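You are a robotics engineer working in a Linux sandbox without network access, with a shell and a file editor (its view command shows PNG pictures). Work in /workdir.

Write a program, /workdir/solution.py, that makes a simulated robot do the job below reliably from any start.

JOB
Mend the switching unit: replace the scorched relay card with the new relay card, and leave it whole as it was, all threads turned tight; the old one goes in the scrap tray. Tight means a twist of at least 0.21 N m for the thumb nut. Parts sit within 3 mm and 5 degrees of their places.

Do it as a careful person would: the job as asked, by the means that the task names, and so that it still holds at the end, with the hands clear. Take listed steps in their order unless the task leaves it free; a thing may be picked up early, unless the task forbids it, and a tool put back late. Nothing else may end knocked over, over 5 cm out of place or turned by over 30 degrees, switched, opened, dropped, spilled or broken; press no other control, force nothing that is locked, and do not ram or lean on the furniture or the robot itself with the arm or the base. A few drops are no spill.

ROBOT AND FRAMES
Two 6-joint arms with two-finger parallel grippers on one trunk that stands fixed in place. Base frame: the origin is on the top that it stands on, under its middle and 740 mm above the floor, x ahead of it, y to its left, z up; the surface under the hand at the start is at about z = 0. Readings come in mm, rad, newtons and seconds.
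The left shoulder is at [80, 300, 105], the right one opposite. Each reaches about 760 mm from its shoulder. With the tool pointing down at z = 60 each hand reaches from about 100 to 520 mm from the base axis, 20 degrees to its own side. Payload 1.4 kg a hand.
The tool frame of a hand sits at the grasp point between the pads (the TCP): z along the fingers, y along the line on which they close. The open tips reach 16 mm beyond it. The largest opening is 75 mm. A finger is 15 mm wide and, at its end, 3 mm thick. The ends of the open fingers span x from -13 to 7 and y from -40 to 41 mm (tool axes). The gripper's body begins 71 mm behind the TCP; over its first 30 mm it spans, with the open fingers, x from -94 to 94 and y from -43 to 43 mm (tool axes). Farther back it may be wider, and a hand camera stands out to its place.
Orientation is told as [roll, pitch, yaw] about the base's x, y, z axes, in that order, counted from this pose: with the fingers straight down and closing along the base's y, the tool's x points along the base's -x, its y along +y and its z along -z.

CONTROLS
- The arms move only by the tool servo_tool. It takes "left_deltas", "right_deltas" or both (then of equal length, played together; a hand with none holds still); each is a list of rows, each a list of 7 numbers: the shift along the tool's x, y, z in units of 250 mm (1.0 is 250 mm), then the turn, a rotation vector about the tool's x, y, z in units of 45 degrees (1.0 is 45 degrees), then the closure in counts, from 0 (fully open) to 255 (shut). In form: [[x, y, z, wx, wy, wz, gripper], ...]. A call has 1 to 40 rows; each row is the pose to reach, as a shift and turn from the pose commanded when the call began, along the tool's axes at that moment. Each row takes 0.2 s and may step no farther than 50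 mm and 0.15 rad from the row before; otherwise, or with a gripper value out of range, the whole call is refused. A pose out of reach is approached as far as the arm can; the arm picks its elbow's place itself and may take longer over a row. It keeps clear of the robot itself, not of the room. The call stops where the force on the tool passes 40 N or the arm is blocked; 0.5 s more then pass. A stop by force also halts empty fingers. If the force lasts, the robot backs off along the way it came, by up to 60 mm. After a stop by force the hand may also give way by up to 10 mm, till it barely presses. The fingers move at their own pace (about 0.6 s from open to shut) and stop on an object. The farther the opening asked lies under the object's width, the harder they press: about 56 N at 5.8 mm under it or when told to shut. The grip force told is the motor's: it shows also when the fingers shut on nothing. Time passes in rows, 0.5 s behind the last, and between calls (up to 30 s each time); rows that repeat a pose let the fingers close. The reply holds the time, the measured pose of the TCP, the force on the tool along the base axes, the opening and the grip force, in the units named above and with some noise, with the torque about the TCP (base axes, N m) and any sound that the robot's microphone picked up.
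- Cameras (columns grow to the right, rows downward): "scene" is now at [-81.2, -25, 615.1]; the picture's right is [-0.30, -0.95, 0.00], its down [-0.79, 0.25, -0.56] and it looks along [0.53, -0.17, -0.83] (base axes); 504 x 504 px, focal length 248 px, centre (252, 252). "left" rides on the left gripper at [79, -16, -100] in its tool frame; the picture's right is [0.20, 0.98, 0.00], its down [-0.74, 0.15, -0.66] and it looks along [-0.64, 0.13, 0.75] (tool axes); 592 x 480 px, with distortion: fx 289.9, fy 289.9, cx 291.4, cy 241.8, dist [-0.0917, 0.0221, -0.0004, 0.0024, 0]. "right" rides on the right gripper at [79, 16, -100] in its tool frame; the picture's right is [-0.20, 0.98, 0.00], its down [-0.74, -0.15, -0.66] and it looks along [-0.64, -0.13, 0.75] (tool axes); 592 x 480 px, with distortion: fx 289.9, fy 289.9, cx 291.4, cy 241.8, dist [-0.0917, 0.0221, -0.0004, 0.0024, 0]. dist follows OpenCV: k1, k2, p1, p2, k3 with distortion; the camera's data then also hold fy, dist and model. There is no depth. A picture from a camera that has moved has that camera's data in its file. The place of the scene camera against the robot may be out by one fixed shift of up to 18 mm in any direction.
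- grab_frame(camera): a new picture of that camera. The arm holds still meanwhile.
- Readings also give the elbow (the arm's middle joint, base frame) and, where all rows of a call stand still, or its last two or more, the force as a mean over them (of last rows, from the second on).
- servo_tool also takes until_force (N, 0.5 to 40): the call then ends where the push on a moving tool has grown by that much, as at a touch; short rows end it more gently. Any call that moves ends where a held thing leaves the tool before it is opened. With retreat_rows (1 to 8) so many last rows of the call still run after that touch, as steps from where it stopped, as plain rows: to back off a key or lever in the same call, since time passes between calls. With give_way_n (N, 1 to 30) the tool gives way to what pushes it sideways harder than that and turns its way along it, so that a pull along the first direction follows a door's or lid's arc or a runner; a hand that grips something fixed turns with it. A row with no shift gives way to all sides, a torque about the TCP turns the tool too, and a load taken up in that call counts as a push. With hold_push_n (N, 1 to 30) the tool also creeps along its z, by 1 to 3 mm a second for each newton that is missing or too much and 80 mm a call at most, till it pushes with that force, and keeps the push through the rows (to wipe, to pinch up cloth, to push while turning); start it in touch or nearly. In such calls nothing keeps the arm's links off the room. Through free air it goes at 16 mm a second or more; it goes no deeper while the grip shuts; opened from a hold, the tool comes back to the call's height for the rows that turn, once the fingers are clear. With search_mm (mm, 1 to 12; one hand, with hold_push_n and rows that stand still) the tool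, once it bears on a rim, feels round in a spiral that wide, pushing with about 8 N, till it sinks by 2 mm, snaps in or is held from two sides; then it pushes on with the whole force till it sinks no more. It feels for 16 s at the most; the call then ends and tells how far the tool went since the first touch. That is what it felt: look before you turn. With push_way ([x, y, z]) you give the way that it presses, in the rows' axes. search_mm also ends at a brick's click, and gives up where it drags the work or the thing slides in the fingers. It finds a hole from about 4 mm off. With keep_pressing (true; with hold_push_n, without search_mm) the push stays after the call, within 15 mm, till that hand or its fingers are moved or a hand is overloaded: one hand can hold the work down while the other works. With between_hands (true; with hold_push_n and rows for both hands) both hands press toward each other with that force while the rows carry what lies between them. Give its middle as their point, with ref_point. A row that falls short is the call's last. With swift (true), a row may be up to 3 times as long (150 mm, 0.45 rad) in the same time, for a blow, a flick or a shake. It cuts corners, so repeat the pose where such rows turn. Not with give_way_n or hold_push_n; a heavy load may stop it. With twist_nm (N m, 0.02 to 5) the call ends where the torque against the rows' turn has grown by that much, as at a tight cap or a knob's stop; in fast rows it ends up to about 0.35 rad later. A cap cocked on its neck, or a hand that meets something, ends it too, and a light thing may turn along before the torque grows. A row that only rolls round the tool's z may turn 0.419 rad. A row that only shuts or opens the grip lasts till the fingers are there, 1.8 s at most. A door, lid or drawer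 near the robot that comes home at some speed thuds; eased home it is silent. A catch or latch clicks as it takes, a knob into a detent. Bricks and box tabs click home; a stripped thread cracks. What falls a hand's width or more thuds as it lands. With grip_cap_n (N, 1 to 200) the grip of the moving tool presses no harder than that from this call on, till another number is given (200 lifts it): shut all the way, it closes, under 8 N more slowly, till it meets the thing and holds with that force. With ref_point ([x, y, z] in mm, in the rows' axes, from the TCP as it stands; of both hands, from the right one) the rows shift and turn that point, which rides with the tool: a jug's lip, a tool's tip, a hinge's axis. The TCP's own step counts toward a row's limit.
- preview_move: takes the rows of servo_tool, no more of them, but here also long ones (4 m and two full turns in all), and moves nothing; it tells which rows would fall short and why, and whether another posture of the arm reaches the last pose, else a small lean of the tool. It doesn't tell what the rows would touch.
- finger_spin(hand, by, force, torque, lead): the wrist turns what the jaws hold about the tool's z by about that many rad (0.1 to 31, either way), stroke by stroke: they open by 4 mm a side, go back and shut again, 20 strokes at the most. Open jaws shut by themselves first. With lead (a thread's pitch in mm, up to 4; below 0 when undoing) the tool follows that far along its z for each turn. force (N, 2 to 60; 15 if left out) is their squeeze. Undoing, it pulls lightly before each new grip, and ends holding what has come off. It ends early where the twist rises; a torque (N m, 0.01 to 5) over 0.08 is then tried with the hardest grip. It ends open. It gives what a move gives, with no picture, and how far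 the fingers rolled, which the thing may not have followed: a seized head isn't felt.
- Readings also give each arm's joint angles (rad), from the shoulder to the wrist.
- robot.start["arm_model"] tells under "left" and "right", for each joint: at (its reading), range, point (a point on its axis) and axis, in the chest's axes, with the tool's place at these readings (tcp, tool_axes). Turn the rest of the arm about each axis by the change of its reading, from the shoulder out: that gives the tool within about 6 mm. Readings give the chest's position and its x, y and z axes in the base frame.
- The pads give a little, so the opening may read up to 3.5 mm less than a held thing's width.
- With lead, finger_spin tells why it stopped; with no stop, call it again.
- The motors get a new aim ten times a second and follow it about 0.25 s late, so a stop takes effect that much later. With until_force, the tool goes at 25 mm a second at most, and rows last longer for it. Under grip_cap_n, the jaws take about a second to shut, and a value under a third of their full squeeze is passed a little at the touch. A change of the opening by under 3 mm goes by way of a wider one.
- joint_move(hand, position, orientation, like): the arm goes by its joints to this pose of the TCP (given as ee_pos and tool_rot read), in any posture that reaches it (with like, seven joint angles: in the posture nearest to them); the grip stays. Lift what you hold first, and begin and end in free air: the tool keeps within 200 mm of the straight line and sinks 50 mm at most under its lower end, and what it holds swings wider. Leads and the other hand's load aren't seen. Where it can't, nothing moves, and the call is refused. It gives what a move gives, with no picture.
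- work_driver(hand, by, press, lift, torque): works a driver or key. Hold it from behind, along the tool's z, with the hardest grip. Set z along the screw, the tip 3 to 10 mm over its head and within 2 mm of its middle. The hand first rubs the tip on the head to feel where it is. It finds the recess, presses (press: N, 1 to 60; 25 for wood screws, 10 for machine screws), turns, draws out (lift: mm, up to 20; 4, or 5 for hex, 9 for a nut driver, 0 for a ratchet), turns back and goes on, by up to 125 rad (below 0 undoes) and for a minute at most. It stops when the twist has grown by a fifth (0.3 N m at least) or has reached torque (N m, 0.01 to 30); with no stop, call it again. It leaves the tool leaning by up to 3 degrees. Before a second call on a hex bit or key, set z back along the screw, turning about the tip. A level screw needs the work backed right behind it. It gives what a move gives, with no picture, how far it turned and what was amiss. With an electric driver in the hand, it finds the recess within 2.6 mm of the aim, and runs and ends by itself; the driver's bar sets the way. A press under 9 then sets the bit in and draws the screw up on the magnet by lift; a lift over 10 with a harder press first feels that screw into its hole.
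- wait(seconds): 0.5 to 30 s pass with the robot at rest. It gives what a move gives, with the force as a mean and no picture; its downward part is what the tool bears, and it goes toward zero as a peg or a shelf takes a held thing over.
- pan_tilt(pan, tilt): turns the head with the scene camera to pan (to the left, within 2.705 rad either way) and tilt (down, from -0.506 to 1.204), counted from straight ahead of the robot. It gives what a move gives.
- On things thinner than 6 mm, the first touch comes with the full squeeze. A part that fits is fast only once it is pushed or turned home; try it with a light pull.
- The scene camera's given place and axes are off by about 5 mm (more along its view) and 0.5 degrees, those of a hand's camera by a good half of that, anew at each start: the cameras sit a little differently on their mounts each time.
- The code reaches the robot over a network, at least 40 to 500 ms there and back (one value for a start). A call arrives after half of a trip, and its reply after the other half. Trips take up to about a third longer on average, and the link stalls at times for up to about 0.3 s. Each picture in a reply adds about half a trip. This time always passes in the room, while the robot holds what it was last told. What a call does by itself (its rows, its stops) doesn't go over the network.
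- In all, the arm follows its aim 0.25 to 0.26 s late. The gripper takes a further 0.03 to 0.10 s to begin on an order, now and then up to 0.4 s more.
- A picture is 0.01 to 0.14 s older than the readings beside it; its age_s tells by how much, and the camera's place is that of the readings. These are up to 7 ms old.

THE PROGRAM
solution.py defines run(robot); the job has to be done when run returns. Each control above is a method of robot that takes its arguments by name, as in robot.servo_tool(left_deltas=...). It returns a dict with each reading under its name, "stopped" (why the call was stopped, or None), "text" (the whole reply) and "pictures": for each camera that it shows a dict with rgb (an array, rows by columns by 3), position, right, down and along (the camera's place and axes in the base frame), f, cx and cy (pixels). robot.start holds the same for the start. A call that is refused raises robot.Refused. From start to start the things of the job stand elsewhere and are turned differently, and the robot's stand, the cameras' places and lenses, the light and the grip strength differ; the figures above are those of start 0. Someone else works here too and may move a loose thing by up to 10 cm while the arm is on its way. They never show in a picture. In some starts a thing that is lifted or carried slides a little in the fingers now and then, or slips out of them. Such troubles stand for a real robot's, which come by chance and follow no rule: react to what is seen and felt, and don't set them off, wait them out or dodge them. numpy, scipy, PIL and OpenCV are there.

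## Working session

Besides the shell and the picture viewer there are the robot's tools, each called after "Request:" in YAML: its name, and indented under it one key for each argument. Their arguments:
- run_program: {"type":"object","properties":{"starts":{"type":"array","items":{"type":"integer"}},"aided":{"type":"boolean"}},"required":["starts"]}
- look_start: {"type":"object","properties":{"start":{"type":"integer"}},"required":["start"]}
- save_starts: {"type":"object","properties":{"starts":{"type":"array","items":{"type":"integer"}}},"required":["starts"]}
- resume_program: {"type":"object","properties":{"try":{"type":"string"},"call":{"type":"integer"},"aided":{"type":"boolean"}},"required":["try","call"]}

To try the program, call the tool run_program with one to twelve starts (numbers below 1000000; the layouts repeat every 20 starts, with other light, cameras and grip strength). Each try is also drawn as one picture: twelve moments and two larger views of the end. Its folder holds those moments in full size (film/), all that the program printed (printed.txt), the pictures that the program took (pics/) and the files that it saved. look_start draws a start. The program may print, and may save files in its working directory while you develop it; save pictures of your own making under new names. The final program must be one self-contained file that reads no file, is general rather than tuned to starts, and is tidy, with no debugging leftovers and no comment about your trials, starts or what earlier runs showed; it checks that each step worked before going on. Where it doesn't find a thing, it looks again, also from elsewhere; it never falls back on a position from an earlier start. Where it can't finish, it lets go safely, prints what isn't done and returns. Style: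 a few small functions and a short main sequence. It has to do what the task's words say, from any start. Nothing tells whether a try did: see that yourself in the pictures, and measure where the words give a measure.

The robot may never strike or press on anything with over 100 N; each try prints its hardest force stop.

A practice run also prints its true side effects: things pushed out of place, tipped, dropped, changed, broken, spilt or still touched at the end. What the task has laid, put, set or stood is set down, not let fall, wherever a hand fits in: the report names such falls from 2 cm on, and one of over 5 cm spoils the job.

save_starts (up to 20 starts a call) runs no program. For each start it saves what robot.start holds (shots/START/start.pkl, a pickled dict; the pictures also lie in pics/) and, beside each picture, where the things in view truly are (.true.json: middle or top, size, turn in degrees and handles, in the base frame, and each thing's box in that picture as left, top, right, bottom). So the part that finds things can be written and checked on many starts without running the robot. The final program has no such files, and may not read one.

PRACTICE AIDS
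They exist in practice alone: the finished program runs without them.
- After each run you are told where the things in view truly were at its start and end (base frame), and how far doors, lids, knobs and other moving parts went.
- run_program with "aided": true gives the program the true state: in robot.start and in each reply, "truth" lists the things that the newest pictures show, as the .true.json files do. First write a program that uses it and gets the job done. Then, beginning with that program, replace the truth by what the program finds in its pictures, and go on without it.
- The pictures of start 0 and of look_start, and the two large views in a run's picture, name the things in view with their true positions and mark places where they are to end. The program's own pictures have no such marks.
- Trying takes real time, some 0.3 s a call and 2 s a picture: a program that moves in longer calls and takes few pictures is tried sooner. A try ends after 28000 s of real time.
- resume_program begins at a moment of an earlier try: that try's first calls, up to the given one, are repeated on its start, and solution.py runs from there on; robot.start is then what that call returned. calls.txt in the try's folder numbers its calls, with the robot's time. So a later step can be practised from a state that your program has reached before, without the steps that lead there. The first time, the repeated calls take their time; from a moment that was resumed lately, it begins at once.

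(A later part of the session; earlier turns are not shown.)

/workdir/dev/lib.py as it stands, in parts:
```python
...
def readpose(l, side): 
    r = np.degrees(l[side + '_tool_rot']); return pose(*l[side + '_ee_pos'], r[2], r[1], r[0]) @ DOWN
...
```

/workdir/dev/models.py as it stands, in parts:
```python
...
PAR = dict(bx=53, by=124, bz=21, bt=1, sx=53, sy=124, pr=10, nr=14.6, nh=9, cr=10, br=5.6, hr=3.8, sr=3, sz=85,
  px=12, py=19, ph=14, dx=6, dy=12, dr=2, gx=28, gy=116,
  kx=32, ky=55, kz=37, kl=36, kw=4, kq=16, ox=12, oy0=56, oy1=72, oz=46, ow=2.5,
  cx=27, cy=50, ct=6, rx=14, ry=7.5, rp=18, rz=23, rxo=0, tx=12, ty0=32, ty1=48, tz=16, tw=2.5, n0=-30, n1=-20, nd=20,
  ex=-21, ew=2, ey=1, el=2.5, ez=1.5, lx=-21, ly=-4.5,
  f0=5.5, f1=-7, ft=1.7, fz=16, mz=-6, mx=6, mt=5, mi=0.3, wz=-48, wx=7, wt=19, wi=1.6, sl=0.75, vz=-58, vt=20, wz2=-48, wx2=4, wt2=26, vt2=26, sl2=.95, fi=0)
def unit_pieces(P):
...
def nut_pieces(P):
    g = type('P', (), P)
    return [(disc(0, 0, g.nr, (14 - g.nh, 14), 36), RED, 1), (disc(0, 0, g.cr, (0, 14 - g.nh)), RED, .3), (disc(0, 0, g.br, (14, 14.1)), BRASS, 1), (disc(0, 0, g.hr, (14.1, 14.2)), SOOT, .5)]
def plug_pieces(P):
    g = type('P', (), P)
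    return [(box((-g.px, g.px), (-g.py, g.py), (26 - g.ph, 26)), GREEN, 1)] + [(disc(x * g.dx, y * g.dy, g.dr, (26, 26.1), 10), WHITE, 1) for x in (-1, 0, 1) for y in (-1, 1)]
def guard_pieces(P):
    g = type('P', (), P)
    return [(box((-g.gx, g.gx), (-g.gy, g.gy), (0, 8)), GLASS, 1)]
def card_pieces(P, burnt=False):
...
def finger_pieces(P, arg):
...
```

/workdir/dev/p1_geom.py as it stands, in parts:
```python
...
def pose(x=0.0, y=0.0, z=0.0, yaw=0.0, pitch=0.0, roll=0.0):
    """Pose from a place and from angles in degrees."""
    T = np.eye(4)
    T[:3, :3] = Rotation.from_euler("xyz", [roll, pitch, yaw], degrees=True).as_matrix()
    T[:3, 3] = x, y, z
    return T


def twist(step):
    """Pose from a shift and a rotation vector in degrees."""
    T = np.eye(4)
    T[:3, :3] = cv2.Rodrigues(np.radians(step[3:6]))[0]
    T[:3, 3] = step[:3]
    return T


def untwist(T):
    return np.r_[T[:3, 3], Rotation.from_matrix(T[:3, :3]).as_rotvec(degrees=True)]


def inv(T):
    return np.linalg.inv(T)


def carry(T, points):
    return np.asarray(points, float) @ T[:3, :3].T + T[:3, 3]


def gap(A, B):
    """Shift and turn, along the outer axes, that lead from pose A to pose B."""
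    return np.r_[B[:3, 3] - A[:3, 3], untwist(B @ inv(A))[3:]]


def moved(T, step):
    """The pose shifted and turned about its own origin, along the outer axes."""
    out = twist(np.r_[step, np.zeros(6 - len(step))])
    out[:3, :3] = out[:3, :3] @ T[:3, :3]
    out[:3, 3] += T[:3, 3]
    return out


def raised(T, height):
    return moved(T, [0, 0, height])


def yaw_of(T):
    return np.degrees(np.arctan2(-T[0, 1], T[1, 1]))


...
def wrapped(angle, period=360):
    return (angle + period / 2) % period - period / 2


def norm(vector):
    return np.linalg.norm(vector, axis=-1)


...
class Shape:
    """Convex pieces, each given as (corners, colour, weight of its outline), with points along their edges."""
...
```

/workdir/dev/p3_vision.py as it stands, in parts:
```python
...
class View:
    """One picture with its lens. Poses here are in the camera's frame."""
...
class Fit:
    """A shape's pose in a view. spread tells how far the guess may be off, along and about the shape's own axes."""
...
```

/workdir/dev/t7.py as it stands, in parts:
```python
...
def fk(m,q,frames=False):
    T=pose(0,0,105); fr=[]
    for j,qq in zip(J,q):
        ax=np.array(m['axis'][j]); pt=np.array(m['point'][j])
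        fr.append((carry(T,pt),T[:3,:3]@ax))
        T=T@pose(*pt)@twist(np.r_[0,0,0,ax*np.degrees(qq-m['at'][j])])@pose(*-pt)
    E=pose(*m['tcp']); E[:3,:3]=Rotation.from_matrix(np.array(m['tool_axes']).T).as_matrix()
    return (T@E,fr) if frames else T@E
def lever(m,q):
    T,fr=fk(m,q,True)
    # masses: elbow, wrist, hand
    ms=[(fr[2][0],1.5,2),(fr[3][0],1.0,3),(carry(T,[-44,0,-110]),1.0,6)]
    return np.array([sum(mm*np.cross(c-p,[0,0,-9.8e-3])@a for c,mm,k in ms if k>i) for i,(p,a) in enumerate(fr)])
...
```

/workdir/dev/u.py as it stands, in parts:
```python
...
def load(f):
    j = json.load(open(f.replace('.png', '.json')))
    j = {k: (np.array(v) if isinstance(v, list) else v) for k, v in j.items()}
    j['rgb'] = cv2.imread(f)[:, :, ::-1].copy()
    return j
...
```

View /workdir/pics/a.png

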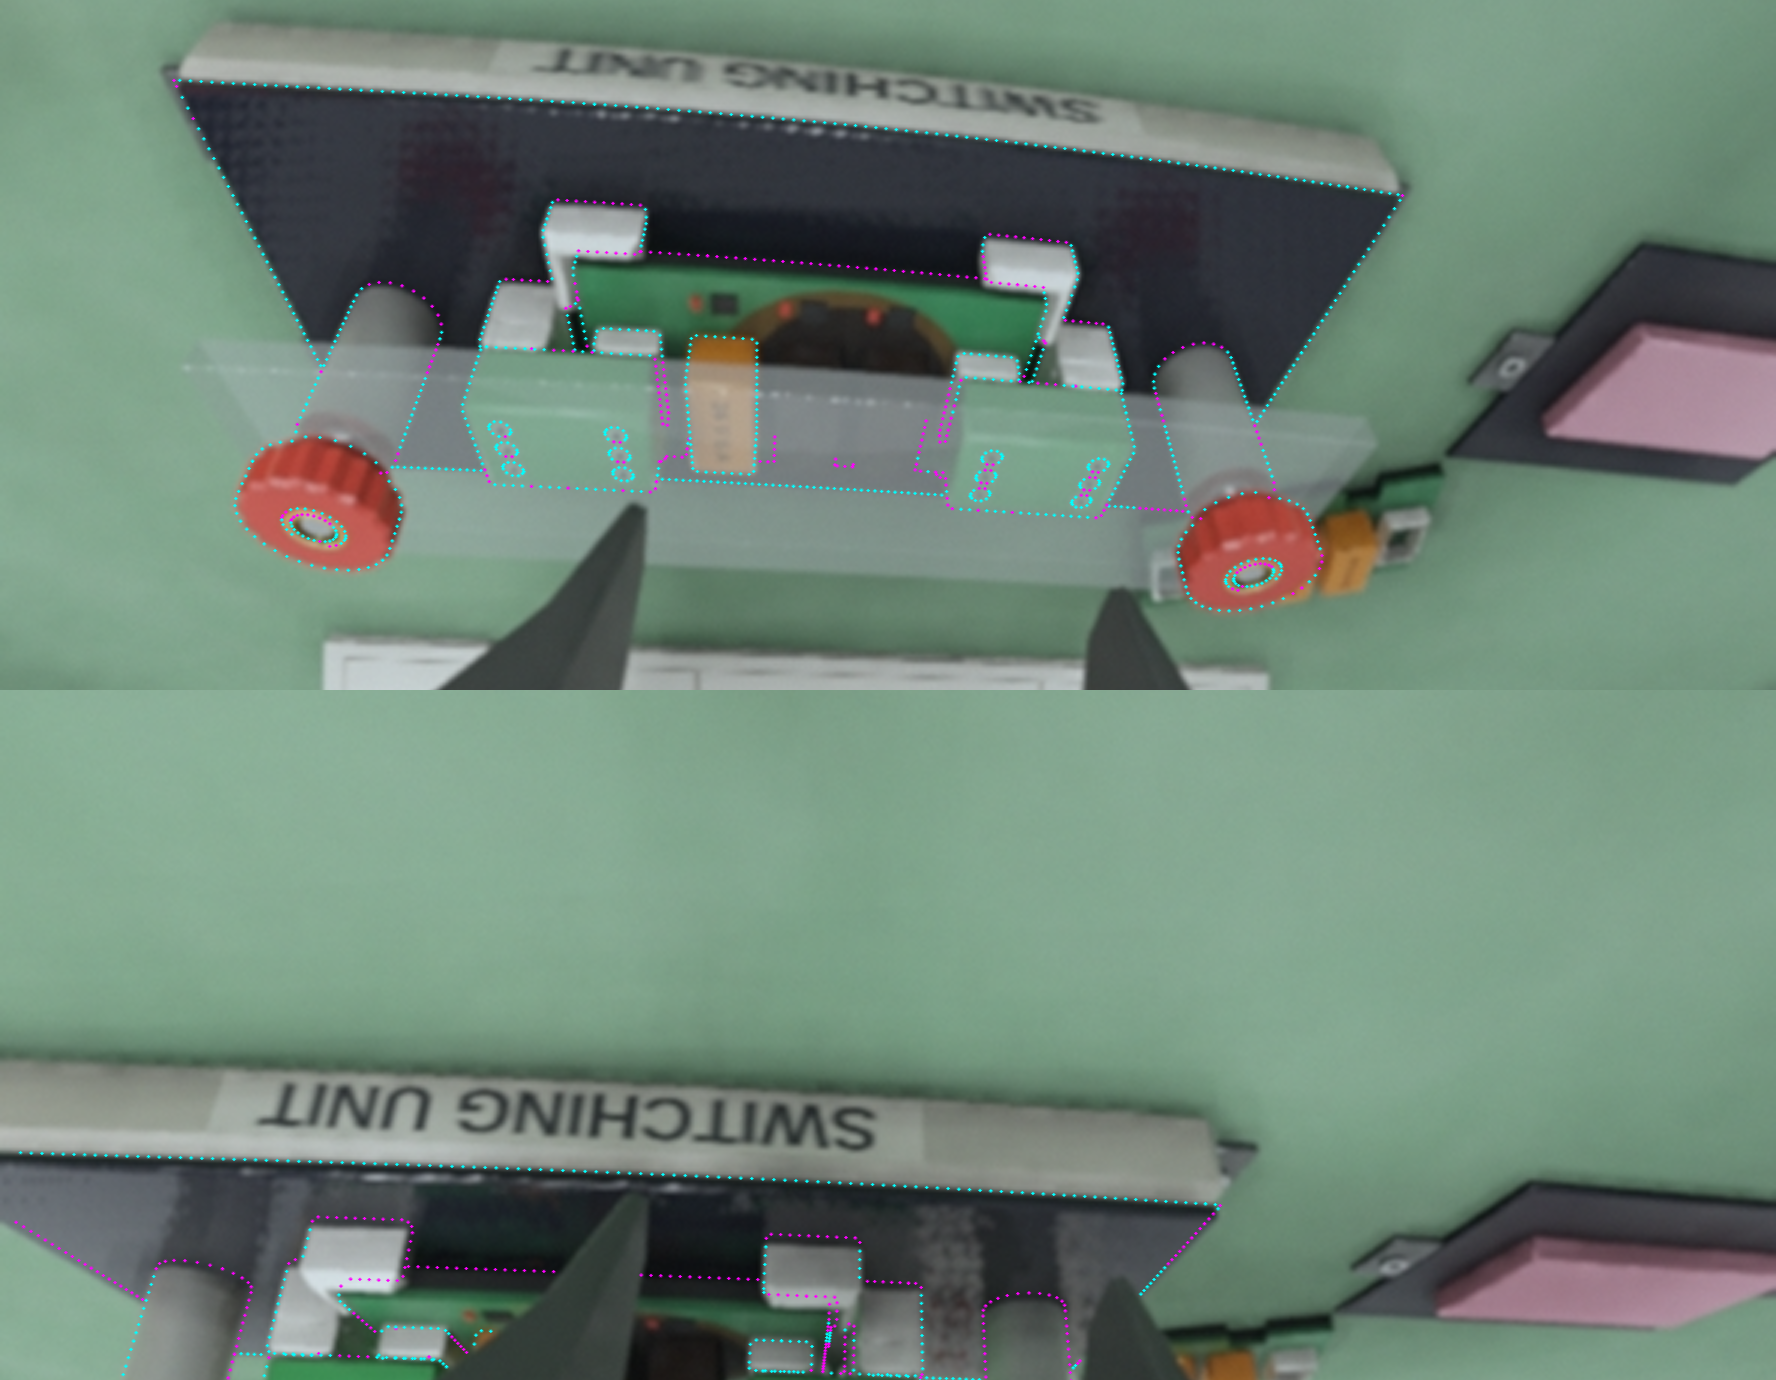

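```bash
cd /workdir/dev; cat > t8.py <<'EOF'
from t7 import *
def links(m,q):
    T=pose(0,0,105); out=[]
    for j,qq in zip(J,q):
        ax=np.array(m['axis'][j]); pt=np.array(m['point'][j])
        out.append(T@pose(*pt))
        T=T@pose(*pt)@twist(np.r_[0,0,0,ax*np.degrees(qq-m['at'][j])])@pose(*-pt)
    return out+[fk(m,q)]
def feats(m,q):
    L=links(m,q); p=L[-1][:3,3]; cols=[]
    for T in L:
        R=T[:3,:3]
        cols.append(np.block([[R,np.radians(np.cross(R.T,p-T[:3,3])).T],[0*R,R]]))
    _,fr=fk(m,q,True); Jq=np.array([np.r_[np.radians(np.cross(a,p-c)),a] for c,a in fr]).T
    return np.hstack(cols+[Jq,Jq*lever(m,q)])
for side in ('left','right'):
    m=D['start']['arm_model'][side]; E=[o for o in O if o['side']==side]
    q0=np.array(D['start'][side+'_joint angles'])[J]
    Mt=inv(readpose(D['start'],side))@View(D['start']['pictures'][side]).told
    A=[];y=[]
    for o in E:
        q=np.array(o['last'][side+'_joint angles'])[J]; true=U@inv(o['T'])@o['mount']
        A.append(feats(m,q)); y.append(gap(View(o['pic']).told@inv(Mt),true))
    A=np.array(A);y=np.array(y); n=np.array([.5,.5,.5,.15,.15,.15])
    for name,pr in dict(gen=np.r_[np.tile([2,2,2,1,1,1],7),[3]*6,[.3]*6],rot=np.r_[np.tile([.01]*3+[1,1,1],7),[3]*6,[.3]*6],tr=np.r_[np.tile([2]*3+[.01]*3,7),[3]*6,[.3]*6],base=np.r_[[9]*3,[3]*3,[.01]*36,[3]*6,[.3]*6]).items():
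        def solve(idx):
            B=(A[idx]/n[:,None]).reshape(-1,A.shape[2])*pr; return np.linalg.solve(B.T@B+np.eye(len(pr)),B.T@(y[idx]/n).ravel())*pr
        x=solve(np.arange(len(A))); loo=np.array([y[i]-A[i]@solve(np.delete(np.arange(len(A)),i)) for i in range(len(A))])
        print(side,name,(y-A@x).std(0),np.sqrt((loo**2).mean(0)))
        if name=='gen' : print(x.reshape(-1,6)); R=y-A@x
    if side=='left': print(R)
EOF
python3 t8.py
```

```text
left gen [0.62 0.55 0.42 0.19 0.29 0.14] [1.06 0.81 0.58 0.26 0.42 0.19]
[[ 8.52 -1.15  0.11  0.89  1.01 -0.1 ]
 [-0.03  0.78  0.11  1.23 -0.04 -0.16]
 [ 0.8   0.77  1.42 -0.04 -0.16  1.25]
 [-1.49  0.79  0.3  -0.47  0.22  0.45]
 [-0.01  0.78  2.01  0.1   0.55 -0.79]
 [-0.06  0.23 -1.49  0.06 -0.26 -0.43]
 [-0.5  -0.72  1.49  0.14  0.25  0.57]
 [ 0.87 -0.28 -1.4   1.98  0.91 -3.9 ]
 [ 0.   -0.04  0.26  0.26  0.43  0.  ]]
left rot [0.84 0.82 0.5  0.26 0.29 0.19] [1.26 1.19 0.67 0.34 0.4  0.26]
left tr [0.62 0.59 0.45 0.18 0.35 0.14] [0.97 0.85 0.56 0.21 0.43 0.16]
left base [1.13 0.63 0.59 0.15 0.4  0.13] [1.34 0.77 0.72 0.18 0.47 0.14]
[[ 0.01  0.    1.06 -0.16 -0.43  0.02]
 [ 0.37 -0.12 -0.98 -0.02  0.54 -0.1 ]
 [-0.35 -0.63  0.35  0.17 -0.34 -0.19]
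 [ 0.72 -0.24 -0.18 -0.2   0.15  0.02]
 [ 0.    0.77  0.27 -0.13 -0.    0.13]
 [-0.46  0.1  -0.32  0.09 -0.11  0.04]
 [ 0.13  0.35  0.18  0.18 -0.07  0.06]
 [-1.07 -1.19  0.3  -0.01 -0.14 -0.08]
 [ 1.01 -0.45 -0.24 -0.41  0.47 -0.01]
 [-0.65 -0.3   0.14 -0.11 -0.18 -0.17]
 [-0.08 -0.27 -0.25  0.4   0.37 -0.19]
 [ 0.12  0.42 -0.14 -0.01 -0.17  0.15]
 [ 0.82  0.34  0.19 -0.19  0.43 -0.06]
 [-0.9   0.21 -0.17  0.17 -0.14 -0.02]
 [ 1.02  1.23  0.12  0.13 -0.16  0.37]
 [-0.15 -0.29 -0.32 -0.01 -0.14  0.02]]
right gen [0.5  0.31 0.17 0.09 0.09 0.11] [1.11 0.82 0.39 0.14 0.21 0.16]
[[ 3.05  1.45  1.05 -1.46  0.48 -0.03]
 [ 0.31  0.04  1.05  0.32 -0.02 -0.04]
 [ 1.29  0.05  2.63 -0.12  0.   -0.42]
 [-0.34  0.04  0.03 -0.23  0.05 -0.43]
 [ 0.34  0.04  0.39 -0.    0.23  0.22]
 [ 0.31 -0.41 -0.69  0.06  0.49  0.34]
 [ 1.18  0.16  0.68 -0.05  0.37 -0.37]
 [-0.31 -0.17  0.01  0.48  0.05 -3.03]
 [ 0.   -0.07  0.2   0.08 -0.01  0.  ]]
right rot [0.77 0.95 0.26 0.1  0.08 0.1 ] [1.08 1.55 0.68 0.17 0.14 0.18]
right tr [0.54 0.43 0.41 0.15 0.18 0.13] [1.   0.8  0.73 0.19 0.28 0.16]
right base [0.48 0.41 0.26 0.08 0.23 0.12] [0.67 0.58 0.37 0.11 0.33 0.13]
```

```bash
cd /workdir/dev; cat > p4_arm.py <<'EOF'
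# ---------------------------------------------------------------- arms

JOINTS = [0, 1, 3, 4, 5, 6]
DOWN = pose(pitch=180)


class Trouble(Exception):
    """A step that could not be done."""


class Arm:
    """An arm's kinematics, with a model, learnt from sightings, of how its true pose departs from its readings."""
    SPREAD = np.r_[[7, 7, 3, 1.5, 1.5, 1], np.tile([1.5, 1.5, 1.5, 0.5, 0.5, 0.5], 6), [1, 1, 1, 2, 2, 4]]
    NOISE = np.array([0.8, 0.8, 0.6, 0.3, 0.3, 0.2])

    def __init__(self, model, chest):
        self.at, self.point, self.axis, limits = (np.array(model[key], float)[JOINTS] for key in ("at", "point", "axis", "range"))
        self.low, self.high = limits[:, 0] + 0.04, limits[:, 1] - 0.04
        self.chest, self.tool = pose(*chest), pose(*model["tcp"])
        self.tool[:3, :3] = Rotation.from_matrix(np.transpose(model["tool_axes"])).as_matrix()
        self.foot = carry(self.chest, self.point[0])[:2]
        self.normal, self.evidence = np.eye(len(self.SPREAD)), np.zeros(len(self.SPREAD))
        self.errors = np.zeros(len(self.SPREAD))

    def chain(self, q):
        """The pose that is read at these joint angles, and its slopes by each link's errors and by the joints."""
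        T, frames = self.chest, []
        for point, axis, angle in zip(self.point, self.axis, q - self.at):
            turn = twist(np.r_[point, np.degrees(angle) * axis])
            frames.append((T[:3, :3], carry(T, point)))
            turn[:3, 3] -= turn[:3, :3] @ point
            T = T @ turn
        T = T @ self.tool
        links = np.zeros((7, 6, 6))
        for link, (R, origin) in zip(links, frames + [(T[:3, :3], T[:3, 3])]):
            x, y, z = np.radians(T[:3, 3] - origin)
            link[:3, :3] = link[3:, 3:] = R
            link[:3, 3:] = np.array([[0, z, -y], [-z, 0, x], [y, -x, 0]]) @ R
        return T, np.hstack([*links, np.einsum("jab,jb->aj", links[:6, :, 3:], self.axis)])

    def read_pose(self, q):
        return self.chain(q)[0]

    def true_pose(self, q, read=None):
        T, slopes = self.chain(q)
        return moved(T if read is None else read, slopes @ self.errors)

    def doubt(self, q):
        """Covariance of the true pose."""
        slopes = self.chain(q)[1] * self.SPREAD
        return slopes @ np.linalg.solve(self.normal, slopes.T) + np.diag(self.NOISE ** 2)

    def learn(self, q, read, seen):
        rows = self.chain(q)[1] * self.SPREAD / self.NOISE[:, None]
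        self.normal += rows.T @ rows
        self.evidence += rows.T @ (gap(read, seen) / self.NOISE)
        self.errors = np.linalg.solve(self.normal, self.evidence) * self.SPREAD

    def solve(self, target):
        """Joint angles for a true pose, leaning the tool if need be, and by how much they miss (mm and degrees)."""
        weights = np.array([1, 1, 1, 0.3, 0.3, 0.6])
        bearing = np.degrees(np.arctan2(*(target[:2, 3] - self.foot)[::-1]))
        q = np.array([np.radians(bearing) * self.axis[0, 2], 0.3, 1.5, 1.3, np.pi / 2,
                      np.radians(wrapped(yaw_of(target) - bearing)) * self.axis[5, 2]]).clip(self.low, self.high)
        for _ in range(40):
            T, slopes = self.chain(q)
            miss = gap(moved(T, slopes @ self.errors), target)
            J, free = slopes[:, -6:] * weights[:, None], np.ones(6, bool)
            for _ in range(3):
                step = np.radians(np.linalg.solve((J * free).T @ (J * free) + 1e-3 * np.eye(6), (J * free).T @ (miss * weights)))
                free &= ~((q <= self.low) & (step < 0) | (q >= self.high) & (step > 0))
            if np.abs(step).max() < 1e-4:
                break
            q = np.clip(q + step * min(1, 0.3 / np.abs(step).max()), self.low, self.high)
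        return q, norm(miss)


EOF
cat > x_hand.py <<'EOF'
import pickle, time
np.set_printoptions(precision=2, suppress=True, linewidth=200)
LOG = []
def placed(pieces, T): return [(carry(T, c), k, w) for c, k, w in pieces]
class Hand:
    def __init__(self, robot, side):
        self.robot, self.side, self.sign = robot, side, 1 if side == 'left' else -1
        st = robot.start if 'arm_model' in robot.start else START
        self.arm = Arm(st['arm_model'][side], [0, 0, 105])
        self.reply, self.closure = robot.wait(seconds=.5), 0
        if self.reading('finger_force') > 5: self.closure = 255
        v = self.snap('mount')
        self.told_mount = inv(self.read) @ v.told
        f = Fit(v, self.fingers(), inv(self.told_mount), [3, 2, 3, .3, .3, .3])
        self.mount = inv(f.pose); self.bias = np.zeros(6)
    def fingers(self): return Shape(finger_pieces(PAR, (self.reading('opening'), self.sign)))
    def reading(self, name): return np.array(self.reply[f'{self.side}_{name}'])
    @property
    def q(self): return self.reading('joint angles')[JOINTS]
    @property
    def read(self): return pose(*self.reading('ee_pos'), *np.degrees(self.reading('tool_rot'))[::-1]) @ DOWN
    @property
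    def pose(self): return moved(self.arm.true_pose(self.q, self.read), self.bias)
    def snap(self, tag):
        pic = self.robot.grab_frame(camera=self.side)['pictures'][self.side]
        LOG.append(dict(tag=tag, side=self.side, pic=pic, last={k: v for k, v in self.reply.items() if k != 'pictures'}))
        return View(pic)
    def show(s, tag=''):
        l = s.reply; k = s.side
        extra = {a: b for a, b in l.items() if not a.startswith(('left_', 'right_', 'chest', 'head', 'left joints', 'right joints')) and a not in ('text', 'time', 'pictures', 'truth') and b}
        print(tag, 't', l['time'], s.pose[:3, 3], untwist(s.pose @ inv(DOWN))[3:], 'F', l[k + '_wrist_force'], 'M', l[k + '_moment'], 'op', l[k + '_opening'], l[k + '_finger_force'], extra or '')
    def rows(self, steps, **kw):
        rows = [[*(s[:3] / 250), *(s[3:] / 45), self.closure] for s in np.array(steps, float)]
        self.reply = self.robot.servo_tool(**{self.side + '_deltas': rows}, **kw)
    def jaws(self, width, **kw):
        self.closure = int(round(255 * (1 - width / 75))); self.rows([np.zeros(6)] * 2, **kw)
    def move(self, target, pace=25, **kw):
        q0 = self.q; q1, miss = self.arm.solve(moved(target, -self.bias))
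        if miss > .5: print('miss', miss)
        A, B = self.read, self.arm.read_pose(q1); g = gap(A, B)
        n = int(max(norm(g[:3]) / pace, norm(g[3:]) / 6, np.abs(q1 - q0).max() / .1)) + 1
        path = [moved(A, g * k / n) if norm(g[:2]) < 60 and norm(g[3:]) < 25 else self.arm.read_pose(q0 + (q1 - q0) * k / n) for k in range(1, n + 1)]
        for k in range(0, n, 24):
            self.rows([untwist(inv(A) @ P) for P in path[k:k + 24]], **kw); A = path[k:k + 24][-1]
    def look(self, U, shape, others=(), tag='look', learn=True):
        v = self.snap(tag); read = v.told @ inv(self.told_mount)
        guess = self.arm.true_pose(self.q, read); T = inv(guess @ self.mount) @ U
        L = np.linalg.cholesky(self.arm.doubt(self.q)) * 1.3
        S = np.array([untwist(inv(T) @ inv(moved(guess, .01 * c) @ self.mount) @ U) / .01 for c in L.T]).T
        f = Fit(v, shape, T, S, [(self.fingers(), inv(self.mount))] + [(s, T @ P) for s, P in others], searches=3)
        seen = U @ inv(f.pose) @ inv(self.mount)
        if f.quality > .4:
            if learn: self.arm.learn(self.q, read, seen)
            self.bias = gap(self.arm.true_pose(self.q, self.read), seen)
        v.place = seen @ self.mount
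        LOG[-1].update(T=f.pose, mount=self.mount)
        print(' ', tag, 'q %.2f' % f.quality, 'innov', gap(guess, seen), 'seen', seen[:3, 3], untwist(seen @ inv(DOWN))[3:])
        return v
    def go(self, target, n=3):
        for k in range(n):
            self.move(target)
            if norm(gap(self.pose, target)) < .6: break
def whole(P, nuts=(-1, 1), plugs=(-1, 1), card=True):
    out = unit_pieces(P) + (placed(card_pieces(P, True), pose(0, 0, 30)) if card else [])
    for s in nuts: out += placed(nut_pieces(P), pose(0, 98 * s, 72))
    for s in plugs: out += placed(plug_pieces(P), pose(0, 52 * s, 37))
    return Shape(out)
def truth(r, name): return [(t['centre'], t['yaw'], t['tilt'], t['foot_top_z']) for t in r.get('truth', []) if t['name'] == name and 'centre' in t]
def savelog():
    for e in LOG: e['pic'] = {**e['pic'], 'rgb': cv2.imencode('.png', e['pic']['rgb'])[1]}
    pickle.dump(LOG, open('log.pkl', 'wb'))
def run(robot):
    try: main(robot)
    finally: savelog()
EOF
cat >> lib.py <<'EOF'
def loadlog(run):
    L = pickle.load(open(glob.glob(f'/workdir/runs/{run:03d}_*/log.pkl')[0], 'rb'))
    for e in L: e['pic']['rgb'] = cv2.imdecode(e['pic']['rgb'], 1)
    return L
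EOF
cat > mkx.sh <<'EOF'
cd /workdir/dev
(cat p1_geom.py models.py; echo "PAR.update($(cat par.json))"; cat p3_vision.py p4_arm.py x_hand.py $1) > ../solution.py
EOF
cat > e1.py <<'EOF'
def main(robot):
    L = Hand(robot, 'left'); c = truth(robot.start, 'clear guard')[0][0]; U = pose(c[0], c[1], 0)
    W = whole(PAR); G = [(Shape(guard_pieces(PAR), clear=True), pose(0, 0, 64))]
    L.move(U @ pose(0, 40, 135, -20, -10) @ DOWN); L.look(U, W, G); L.look(U, W, G)
    T = U @ pose(0, 98, 115, -60) @ DOWN
    L.move(T); L.look(U, W, G); L.go(T)
    p0 = L.read
    for ax in (0, 1, 2):
        out = []
        for s in [1] * 5 + [-1] * 10 + [1] * 5:
            L.rows([np.eye(6)[ax] * s * .7]); out.append((untwist(inv(p0) @ L.read)[ax], (L.read[:3, :3].T @ L.reading('wrist_force'))[ax]))
        print(np.array(out).T.round(1))
    L.rows([np.eye(6)[0] * 10]); L.show()
    for k in range(3): L.reply = robot.wait(seconds=1); L.show('wait')
    L.rows([np.eye(6)[0] * -10]); L.show()
    for k in range(3): L.reply = robot.wait(seconds=1); L.show('wait')
    L.jaws(44)
    T = U @ pose(0, 98, 91, -60) @ DOWN
    L.go(raised(T, 15)); L.look(U, W, G); L.go(T); L.look(U, W, G); L.go(T); L.show('at')
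    for k in range(6):
        L.reply = robot.finger_spin(hand='left', by=-6.28, force=30, lead=-1.25, torque=.8); L.show('spin'); L.look(U, W, G, learn=False)
        print(truth(robot.wait(seconds=.5), 'thumb nut'))
        if L.reading('finger_force') > 5: break
EOF
bash mkx.sh e1.py
```

```text
(no output)
```

Request:
run_program:
  starts: [2]
  aided: true

```text
start 2: the program ran to its end; ended at 361 s after 108 calls; force stops 0; side effects: none; picture: runs/004_start2/film.png
truly, at the start (base frame, mm): relay card middle [426.0, 234.0, 11.0], turned 112.0 degrees; clear guard middle [338.0, 58.0, 68.0], turned -90.0 degrees; link plug middle [338.0, 110.0, 50.0], turned -90.0 degrees; thumb nut middle [338.0, 156.0, 79.0], turned -90.0 degrees; link plug middle [338.0, 6.0, 50.0], turned -90.0 degrees; thumb nut middle [338.0, -40.0, 79.0], turned -90.0 degrees; scorched relay card middle [338.0, 58.0, 41.0], turned -90.0 degrees; scrap tray top [223.0, -201.0, 4.0], turned -72.0 degrees; scrap tray middle [223.0, -201.0, 15.0], turned -72.0 degrees; leaflet middle [618.0, 71.0, 133.0], turned -89.0 degrees
truly, at the end (base frame, mm): relay card middle [426.0, 234.0, 11.0], turned 112.0 degrees; clear guard middle [337.0, 58.0, 68.0], turned -90.0 degrees; link plug middle [338.0, 110.0, 50.0], turned -90.0 degrees; thumb nut middle [338.0, 156.0, 79.0], turned -27.0 degrees; link plug middle [338.0, 6.0, 50.0], turned -90.0 degrees; thumb nut middle [338.0, -40.0, 79.0], turned -90.0 degrees; scorched relay card middle [338.0, 58.0, 41.0], turned -90.0 degrees; scrap tray top [223.0, -201.0, 4.0], turned -72.0 degrees; scrap tray middle [223.0, -201.0, 15.0], turned -72.0 degrees; leaflet middle [618.0, 71.0, 133.0],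 turned -89.0 degrees
  look q 0.82 innov [ 0.45  0.16  0.36  0.07 -0.1   0.05] seen [338.13 156.74 105.2 ] [ -0.03  -0.04 -59.72]
  look q 0.80 innov [ 0.48  0.72  0.11  0.1  -0.02  0.06] seen [338.36 156.2   89.27] [  0.16   0.13 -60.12]
at t 84.9 [338.37 155.18  91.71] [ -0.17  -0.12 -60.01] F [2.2, -1.9, -0.3] M [0.0, -0.04, 0.01] op 43.7 0.2 
spin t 151.7 [338.72 160.22  84.6 ] [-0.07  1.87 94.49] F [-0.3, 0.1, 0.0] M [0.01, 0.01, -0.02] op 74.7 0.1 {'fingers rolled': -2.304, 'strokes': 4}
  look q 0.78 innov [ 1.95 -0.08 -1.97  0.56  0.02 -0.25] seen [339.05 157.83  82.75] [ 0.35  1.65 94.21]
[([338.0, 156.0, 79.0], 42.0, 0, [72.0, 87.0]), ([338.0, -40.0, 79.0], -90.0, 0, [71.0, 86.0])]
spin t 223.0 [337.97 161.34  85.34] [ 0.44  2.26 93.57] F [1.7, -0.3, 0.4] M [-0.02, -0.03, -0.05] op 74.8 0.0 {'fingers rolled': -0.052, 'strokes': 3}
  look q 0.76 innov [ 2.03  0.12 -2.14  0.49 -0.13 -0.28] seen [338.23 161.75  85.  ] [ 0.27  2.21 93.48]
[([338.0, 156.0, 79.0], 33.0, 0, [72.0, 87.0]), ([338.0, -40.0, 79.0], -90.0, 0, [71.0, 86.0])]
spin t 285.4 [339.35 167.32  78.45] [ 1.13  3.77 96.69] F [0.6, -0.9, 0.2] M [-0.03, 0.02, -0.01] op 74.8 0.1 {'fingers rolled': -0.052, 'strokes': 3}
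  look q 0.76 innov [ 1.86 -0.59 -2.52  0.47 -0.1  -0.51] seen [339.05 166.71  78.19] [ 1.14  3.91 96.5 ]
[([338.0, 156.0, 79.0], 33.0, 0, [72.0, 87.0]), ([338.0, -40.0, 79.0], -90.0, 0, [71.0, 86.0])]
spin t 352.2 [332.31 177.66  87.04] [ 3.9   3.69 96.64] F [0.5, 0.1, -0.3] M [0.05, 0.07, -0.07] op 0.0 0.0 {'stopped': 'the grip shut on nothing', 'fingers rolled': -0.035, 'strokes': 2}
  look q 0.79 innov [ 2.48  0.37 -1.9   0.45  0.17 -0.25] seen [333.03 178.59  87.58] [ 4.16  3.9  96.89]
[([338.0, 156.0, 79.0], -27.0, 0, [72.0, 87.0]), ([338.0, -40.0, 79.0], -90.0, 0, [71.0, 86.0])]
spin t 355.9 [333.13 178.39  87.48] [ 4.16  3.9  96.89] F [0.4, -0.4, 0.4] M [0.07, 0.05, 0.0] op 0.0 0.1 {'stopped': 'the jaws are shut, and hold nothing'}
  look q 0.80 innov [ 2.48  0.31 -1.97  0.48  0.17 -0.25] seen [333.04 178.5   87.58] [ 4.17  3.89 96.9 ]
[([338.0, 156.0, 79.0], -27.0, 0, [72.0, 87.0]), ([338.0, -40.0, 79.0], -90.0, 0, [71.0, 86.0])]
spin t 359.6 [333.04 178.5   87.58] [ 4.17  3.89 96.9 ] F [1.0, -1.0, -0.4] M [0.07, 0.03, 0.01] op 0.0 0.1 {'stopped': 'the jaws are shut, and hold nothing'}
  look q 0.79 innov [ 2.52  0.25 -1.93  0.49  0.19 -0.27] seen [333.09 178.43  87.61] [ 4.17  3.9  96.87]
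[([338.0, 156.0, 79.0], -27.0, 0, [72.0, 87.0]), ([338.0, -40.0, 79.0], -90.0, 0, [71.0, 86.0])]
```

```bash
cd /workdir; cat runs/004*/printed.txt
```

```text
  look q 0.78 innov [ 3.33  8.97 -2.36  3.79  1.44 -4.85] seen [342.13 105.28 132.36] [  1.16  -7.23 -25.13]
  look q 0.83 innov [-0.18 -0.2  -0.01  0.07  0.02  0.  ] seen [341.75 105.42 131.75] [  1.21  -7.16 -25.08]
  look q 0.87 innov [-0.82 -1.26  0.53  0.05  0.1  -0.22] seen [338.15 156.6  115.67] [  0.86  -0.42 -59.83]
[[ 0.1  1.1  1.5  3.1  3.1  2.8  3.   2.9  2.1  2.2  0.2  0.3 -1.6 -2.5 -2.6 -2.6 -2.3 -2.5 -1.9 -0.6]
 [ 0.4 -0.8 -1.6 -1.7 -1.3 -0.  -1.2  0.1  2.7  0.9  1.9  3.1  2.5  1.9  1.3  2.9  1.3 -0.2 -1.4 -1.3]]
[[ 0.3  0.7  0.3  1.1  1.4  1.5  1.5  0.9  0.9  0.2 -0.6 -0.9 -1.7 -2.4 -3.  -2.8 -2.5 -1.5 -2.2 -1.3]
 [-1.6 -2.   0.3 -0.7 -1.  -1.5 -1.5 -0.7 -1.3  0.1  0.6 -0.2  0.1  2.   0.6 -0.3 -0.6 -0.5  0.   0.3]]
[[ 1.3  1.8  2.4  2.7  2.6  2.6  2.5  2.5  2.5  2.3  1.4  1.3  0.2 -0.  -1.1 -1.1 -1.  -1.  -1.  -0.3]
 [-0.4 -0.7 -0.8 -0.2 -1.1 -1.1 -1.   0.4  0.5  0.9  1.9 -0.2  1.2 -0.4 -0.3  0.5 -0.2 -0.4 -1.1 -0.6]]
 t 63.8 [332.1  163.02 112.52] [ -0.14   0.52 -59.63] F [6.7, -3.6, 2.1] M [0.03, 0.04, 0.05] op 75.2 0.0 
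wait t 65.4 [331.5  163.62 112.55] [ -0.09   0.62 -59.58] F [2.3, -1.4, 1.9] M [0.01, 0.01, 0.01] op 75.2 0.2 
wait t 67.0 [331.5  163.62 112.54] [ -0.09   0.62 -59.58] F [0.9, -0.4, 0.7] M [0.06, 0.01, -0.01] op 75.2 0.1 
wait t 68.7 [331.5  163.72 112.54] [ -0.09   0.62 -59.58] F [1.7, -1.4, -0.3] M [0.04, 0.03, 0.0] op 75.2 0.1 
 t 69.5 [337.79 156.89 114.8 ] [ -0.09  -0.17 -59.61] F [-2.9, 2.9, -1.9] M [-0.01, -0.01, -0.02] op 75.2 0.1 
wait t 71.2 [338.08 156.79 114.89] [ -0.15  -0.27 -59.67] F [-1.6, 0.4, -0.1] M [0.0, -0.03, -0.05] op 75.2 0.0 
wait t 72.9 [338.08 156.79 114.88] [ -0.14  -0.27 -59.67] F [-0.9, 1.1, -0.5] M [-0.02, -0.02, 0.0] op 75.2 0.1 
wait t 74.6 [338.08 156.69 114.88] [ -0.14  -0.27 -59.67] F [-0.9, 0.8, 0.3] M [-0.01, -0.04, 0.01] op 75.2 0.0 
  look q 0.82 innov [ 0.45  0.16  0.36  0.07 -0.1   0.05] seen [338.13 156.74 105.2 ] [ -0.03  -0.04 -59.72]
  look q 0.80 innov [ 0.48  0.72  0.11  0.1  -0.02  0.06] seen [338.36 156.2   89.27] [  0.16   0.13 -60.12]
at t 84.9 [338.37 155.18  91.71] [ -0.17  -0.12 -60.01] F [2.2, -1.9, -0.3] M [0.0, -0.04, 0.01] op 43.7 0.2 
spin t 151.7 [338.72 160.22  84.6 ] [-0.07  1.87 94.49] F [-0.3, 0.1, 0.0] M [0.01, 0.01, -0.02] op 74.7 0.1 {'fingers rolled': -2.304, 'strokes': 4}
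  look q 0.78 innov [ 1.95 -0.08 -1.97  0.56  0.02 -0.25] seen [339.05 157.83  82.75] [ 0.35  1.65 94.21]
[([338.0, 156.0, 79.0], 42.0, 0, [72.0, 87.0]), ([338.0, -40.0, 79.0], -90.0, 0, [71.0, 86.0])]
spin t 223.0 [337.97 161.34  85.34] [ 0.44  2.26 93.57] F [1.7, -0.3, 0.4] M [-0.02, -0.03, -0.05] op 74.8 0.0 {'fingers rolled': -0.052, 'strokes': 3}
  look q 0.76 innov [ 2.03  0.12 -2.14  0.49 -0.13 -0.28] seen [338.23 161.75  85.  ] [ 0.27  2.21 93.48]
[([338.0, 156.0, 79.0], 33.0, 0, [72.0, 87.0]), ([338.0, -40.0, 79.0], -90.0, 0, [71.0, 86.0])]
spin t 285.4 [339.35 167.32  78.45] [ 1.13  3.77 96.69] F [0.6, -0.9, 0.2] M [-0.03, 0.02, -0.01] op 74.8 0.1 {'fingers rolled': -0.052, 'strokes': 3}
  look q 0.76 innov [ 1.86 -0.59 -2.52  0.47 -0.1  -0.51] seen [339.05 166.71  78.19] [ 1.14  3.91 96.5 ]
[([338.0, 156.0, 79.0], 33.0, 0, [72.0, 87.0]), ([338.0, -40.0, 79.0], -90.0, 0, [71.0, 86.0])]
spin t 352.2 [332.31 177.66  87.04] [ 3.9   3.69 96.64] F [0.5, 0.1, -0.3] M [0.05, 0.07, -0.07] op 0.0 0.0 {'stopped': 'the grip shut on nothing', 'fingers rolled': -0.035, 'strokes': 2}
  look q 0.79 innov [ 2.48  0.37 -1.9   0.45  0.17 -0.25] seen [333.03 178.59  87.58] [ 4.16  3.9  96.89]
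[([338.0, 156.0, 79.0], -27.0, 0, [72.0, 87.0]), ([338.0, -40.0, 79.0], -90.0, 0, [71.0, 86.0])]
spin t 355.9 [333.13 178.39  87.48] [ 4.16  3.9  96.89] F [0.4, -0.4, 0.4] M [0.07, 0.05, 0.0] op 0.0 0.1 {'stopped': 'the jaws are shut, and hold nothing'}
  look q 0.80 innov [ 2.48  0.31 -1.97  0.48  0.17 -0.25] seen [333.04 178.5   87.58] [ 4.17  3.89 96.9 ]
[([338.0, 156.0, 79.0], -27.0, 0, [72.0, 87.0]), ([338.0, -40.0, 79.0], -90.0, 0, [71.0, 86.0])]
spin t 359.6 [333.04 178.5   87.58] [ 4.17  3.89 96.9 ] F [1.0, -1.0, -0.4] M [0.07, 0.03, 0.01] op 0.0 0.1 {'stopped': 'the jaws are shut, and hold nothing'}
  look q 0.79 innov [ 2.52  0.25 -1.93  0.49  0.19 -0.27] seen [333.09 178.43  87.61] [ 4.17  3.9  96.87]
[([338.0, 156.0, 79.0], -27.0, 0, [72.0, 87.0]), ([338.0, -40.0, 79.0], -90.0, 0, [71.0, 86.0])]
```

```bash
cd /workdir/dev; sed -i 's/"bt": 0.3/"bt": 2/; s/"bz": [0-9.]*/"bz": 24/' par.json; cat > e2.py <<'EOF'
def follow(H, poses, **kw):
    P = [H.arm.read_pose(H.arm.solve(moved(T, -H.bias))[0]) for T in poses]
    H.rows([untwist(inv(P[0]) @ p) for p in P[1:]], **kw)
def main(robot):
    L = Hand(robot, 'left'); c = truth(robot.start, 'clear guard')[0][0]; U = pose(c[0], c[1], 0)
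    W = whole(PAR); W1 = whole(PAR, nuts=(-1,)); G = [(Shape(guard_pieces(PAR), clear=True), pose(0, 0, 64))]; N = Shape(nut_pieces(PAR))
    def at(z, yaw): return U @ pose(0, 98, z, yaw) @ DOWN
    def nut(tag):
        v = L.look(U, W1, G + [(N, pose(0, 98, 72))], tag=tag, learn=L.closure < 200)
        f = Fit(v, N, inv(v.place) @ U @ pose(0, 98, L.pose[2, 3] - 19), [2, 2, 4, 2, 2, .01], [(L.fingers(), inv(L.mount)), (W1, inv(v.place) @ U), (G[0][0], inv(v.place) @ U @ G[0][1])])
        P = inv(U) @ v.place @ f.pose
        print('   nut', round(f.quality, 2), untwist(P), truth(L.reply, 'thumb nut')[:1]); return P[2, 3]
    L.move(U @ pose(0, 40, 135, -20, -10) @ DOWN); L.look(U, W, G); L.look(U, W, G)
    for yaw in (50, -30, -110): L.go(at(115, yaw), 1); L.look(U, W, G)
    L.jaws(46); z = 72
    for k in range(12):
        L.go(at(z + 19, -110)); z = nut('open'); L.go(at(z + 19, -110))
        L.jaws(0); L.show('shut')
        follow(L, [at(z + 19 + .7 * i / 20, -110 + 8 * i) for i in range(3)]); L.show('turn a')
        follow(L, [at(z + 19 + .7 * i / 20, -110 + 8 * i) for i in range(2, 21)]); L.show('turn b'); z = nut('held')
        L.rows([[0, 0, -3, 0, 0, 0], [0, 0, -6, 0, 0, 0], [0, 0, -6, 0, 0, 0]]); L.show('pull'); z2 = nut('pulled')
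        if z2 > z + 3: break
        L.rows([[0, 0, 6, 0, 0, 0]] * 2)
        L.jaws(46); L.show('opened')
        follow(L, [at(z + 19, 50 - 8 * i) for i in range(21)])
    L.go(at(125, 50)); nut('up')
    L.go(at(125, 0)); nut('up')
EOF
bash mkx.sh e2.py
```

```text
(no output)
```

Request:
run_program:
  starts: [2]
  aided: true

```text
start 2: the program ran to its end; ended at 294 s after 212 calls; force stops 0; side effects: none; picture: runs/005_start2/film.png
truly, at the start (base frame, mm): relay card middle [426.0, 234.0, 11.0], turned 112.0 degrees; clear guard middle [338.0, 58.0, 68.0], turned -90.0 degrees; link plug middle [338.0, 110.0, 50.0], turned -90.0 degrees; thumb nut middle [338.0, 156.0, 79.0], turned -90.0 degrees; link plug middle [338.0, 6.0, 50.0], turned -90.0 degrees; thumb nut middle [338.0, -40.0, 79.0], turned -90.0 degrees; scorched relay card middle [338.0, 58.0, 41.0], turned -90.0 degrees; scrap tray top [223.0, -201.0, 4.0], turned -72.0 degrees; scrap tray middle [223.0, -201.0, 15.0], turned -72.0 degrees; leaflet middle [618.0, 71.0, 133.0], turned -89.0 degrees
truly, at the end (base frame, mm): relay card middle [426.0, 234.0, 11.0], turned 112.0 degrees; clear guard middle [338.0, 58.0, 68.0], turned -90.0 degrees; link plug middle [338.0, 110.0, 50.0], turned -90.0 degrees; thumb nut middle [338.0, 156.0, 86.0], turned 35.0 degrees; link plug middle [338.0, 6.0, 50.0], turned -90.0 degrees; thumb nut middle [338.0, -40.0, 79.0], turned -90.0 degrees; scorched relay card middle [338.0, 58.0, 41.0], turned -90.0 degrees; scrap tray top [223.0, -201.0, 4.0], turned -72.0 degrees; scrap tray middle [223.0, -201.0, 15.0], turned -72.0 degrees; leaflet middle [618.0, 71.0, 133.0], turned -89.0 degrees
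0.02, -0.02, 0.01] op 27.4 55.8 
turn a t 245.0 [337.44 156.17  95.88] [  0.34   0.25 -94.61] F [-2.7, 2.5, -0.2] M [-0.22, -0.09, -0.11] op 26.9 54.5 
turn b t 249.3 [338.94 154.55  96.58] [ 0.26 -0.13 49.62] F [7.6, -3.6, 2.6] M [0.24, 0.12, -0.07] op 27.0 53.4 
  held q 0.67 innov [ 1.13 -0.45 -1.6   0.37  1.1  -0.01] seen [338.12 155.08  94.72] [ 1.17  0.83 49.76]
   nut 0.87 [ 0.89 98.45 76.43 -0.39  0.76  0.  ] [([338.0, 156.0, 85.0], -151.0, 0, [78.0, 93.0])]
pull t 251.1 [337.21 155.49  95.08] [ 1.47  0.99 49.86] F [0.8, -1.2, -3.8] M [0.14, 0.13, -0.03] op 27.2 53.9 
  pulled q 0.70 innov [ 2.11 -0.68 -1.82  0.25  0.83  0.07] seen [338.03 155.08  94.85] [ 1.12  0.79 49.89]
   nut 0.85 [ 0.94 98.61 76.28 -0.47  0.56  0.  ] [([338.0, 156.0, 85.0], -151.0, 0, [78.0, 93.0])]
opened t 253.8 [338.91 155.14  94.7 ] [ 0.86  0.78 50.01] F [3.2, -2.1, -0.5] M [0.05, -0.07, -0.01] op 45.9 0.0 
  open q 0.64 innov [0.18 0.52 0.14 0.09 0.15 0.13] seen [338.82 157.49  97.36] [   1.09   -0.8  -110.11]
   nut 0.9 [ 0.58 97.88 78.38  2.18 -0.53  0.  ] [([338.0, 156.0, 85.0], -151.0, 0, [78.0, 93.0])]
shut t 265.7 [338.32 155.65  96.49] [  -0.27   -0.01 -110.06] F [0.1, 0.2, -0.8] M [0.02, 0.03, 0.0] op 29.0 56.1 
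turn a t 266.8 [337.97 154.9   96.49] [  0.17  -0.05 -94.77] F [1.1, 0.7, -1.5] M [-0.16, 0.23, -0.11] op 29.0 56.1 
turn b t 271.1 [340.44 157.5   97.23] [ 0.42 -0.54 50.17] F [4.9, -2.2, 2.7] M [0.35, 0.05, -0.06] op 29.0 56.0 
  held q 0.74 innov [ 1.08 -0.   -1.12  0.27  0.89  0.07] seen [339.48 156.92  95.72] [ 0.95  0.17 49.99]
   nut 0.9 [ 0.7  98.52 77.19 -0.35  0.67 -0.  ] [([338.0, 156.0, 86.0], 9.0, 0, [78.0, 93.0])]
pull t 272.8 [338.59 156.45  95.9 ] [ 1.06  0.33 49.75] F [0.3, -0.4, 0.5] M [0.07, 0.03, -0.05] op 29.0 56.1 
  pulled q 0.68 innov [ 2.54  0.12 -1.74  0.36  0.88  0.1 ] seen [339.68 156.84  95.58] [ 1.14  0.23 49.94]
   nut 0.9 [ 0.85 98.48 77.04 -0.26  0.87 -0.  ] [([338.0, 156.0, 86.0], 9.0, 0, [78.0, 93.0])]
opened t 275.6 [339.57 155.7   95.55] [ 0.71  0.52 49.98] F [1.6, -0.2, 0.4] M [0.08, -0.05, 0.01] op 45.9 0.0 
  up q 0.87 innov [-0.67 -0.31  0.73 -0.05 -0.2  -0.02] seen [335.01 155.37 127.44] [-1.01 -0.75 50.05]
   nut 0.06 [ -1.33  98.47 106.7   -0.29  -0.21   0.  ] [([338.0, 156.0, 86.0], 35.0, 0, [78.0, 93.0])]
  up q 0.78 innov [-0.53 -0.66  0.4  -0.15 -0.28 -0.05] seen [338.38 156.57 124.78] [ 0.03 -0.01 -0.08]
   nut 0.06 [ -0.07  97.12 106.33   0.29   0.22  -0.  ] [([338.0, 156.0, 86.0], 35.0, 0, [78.0, 93.0])]
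```

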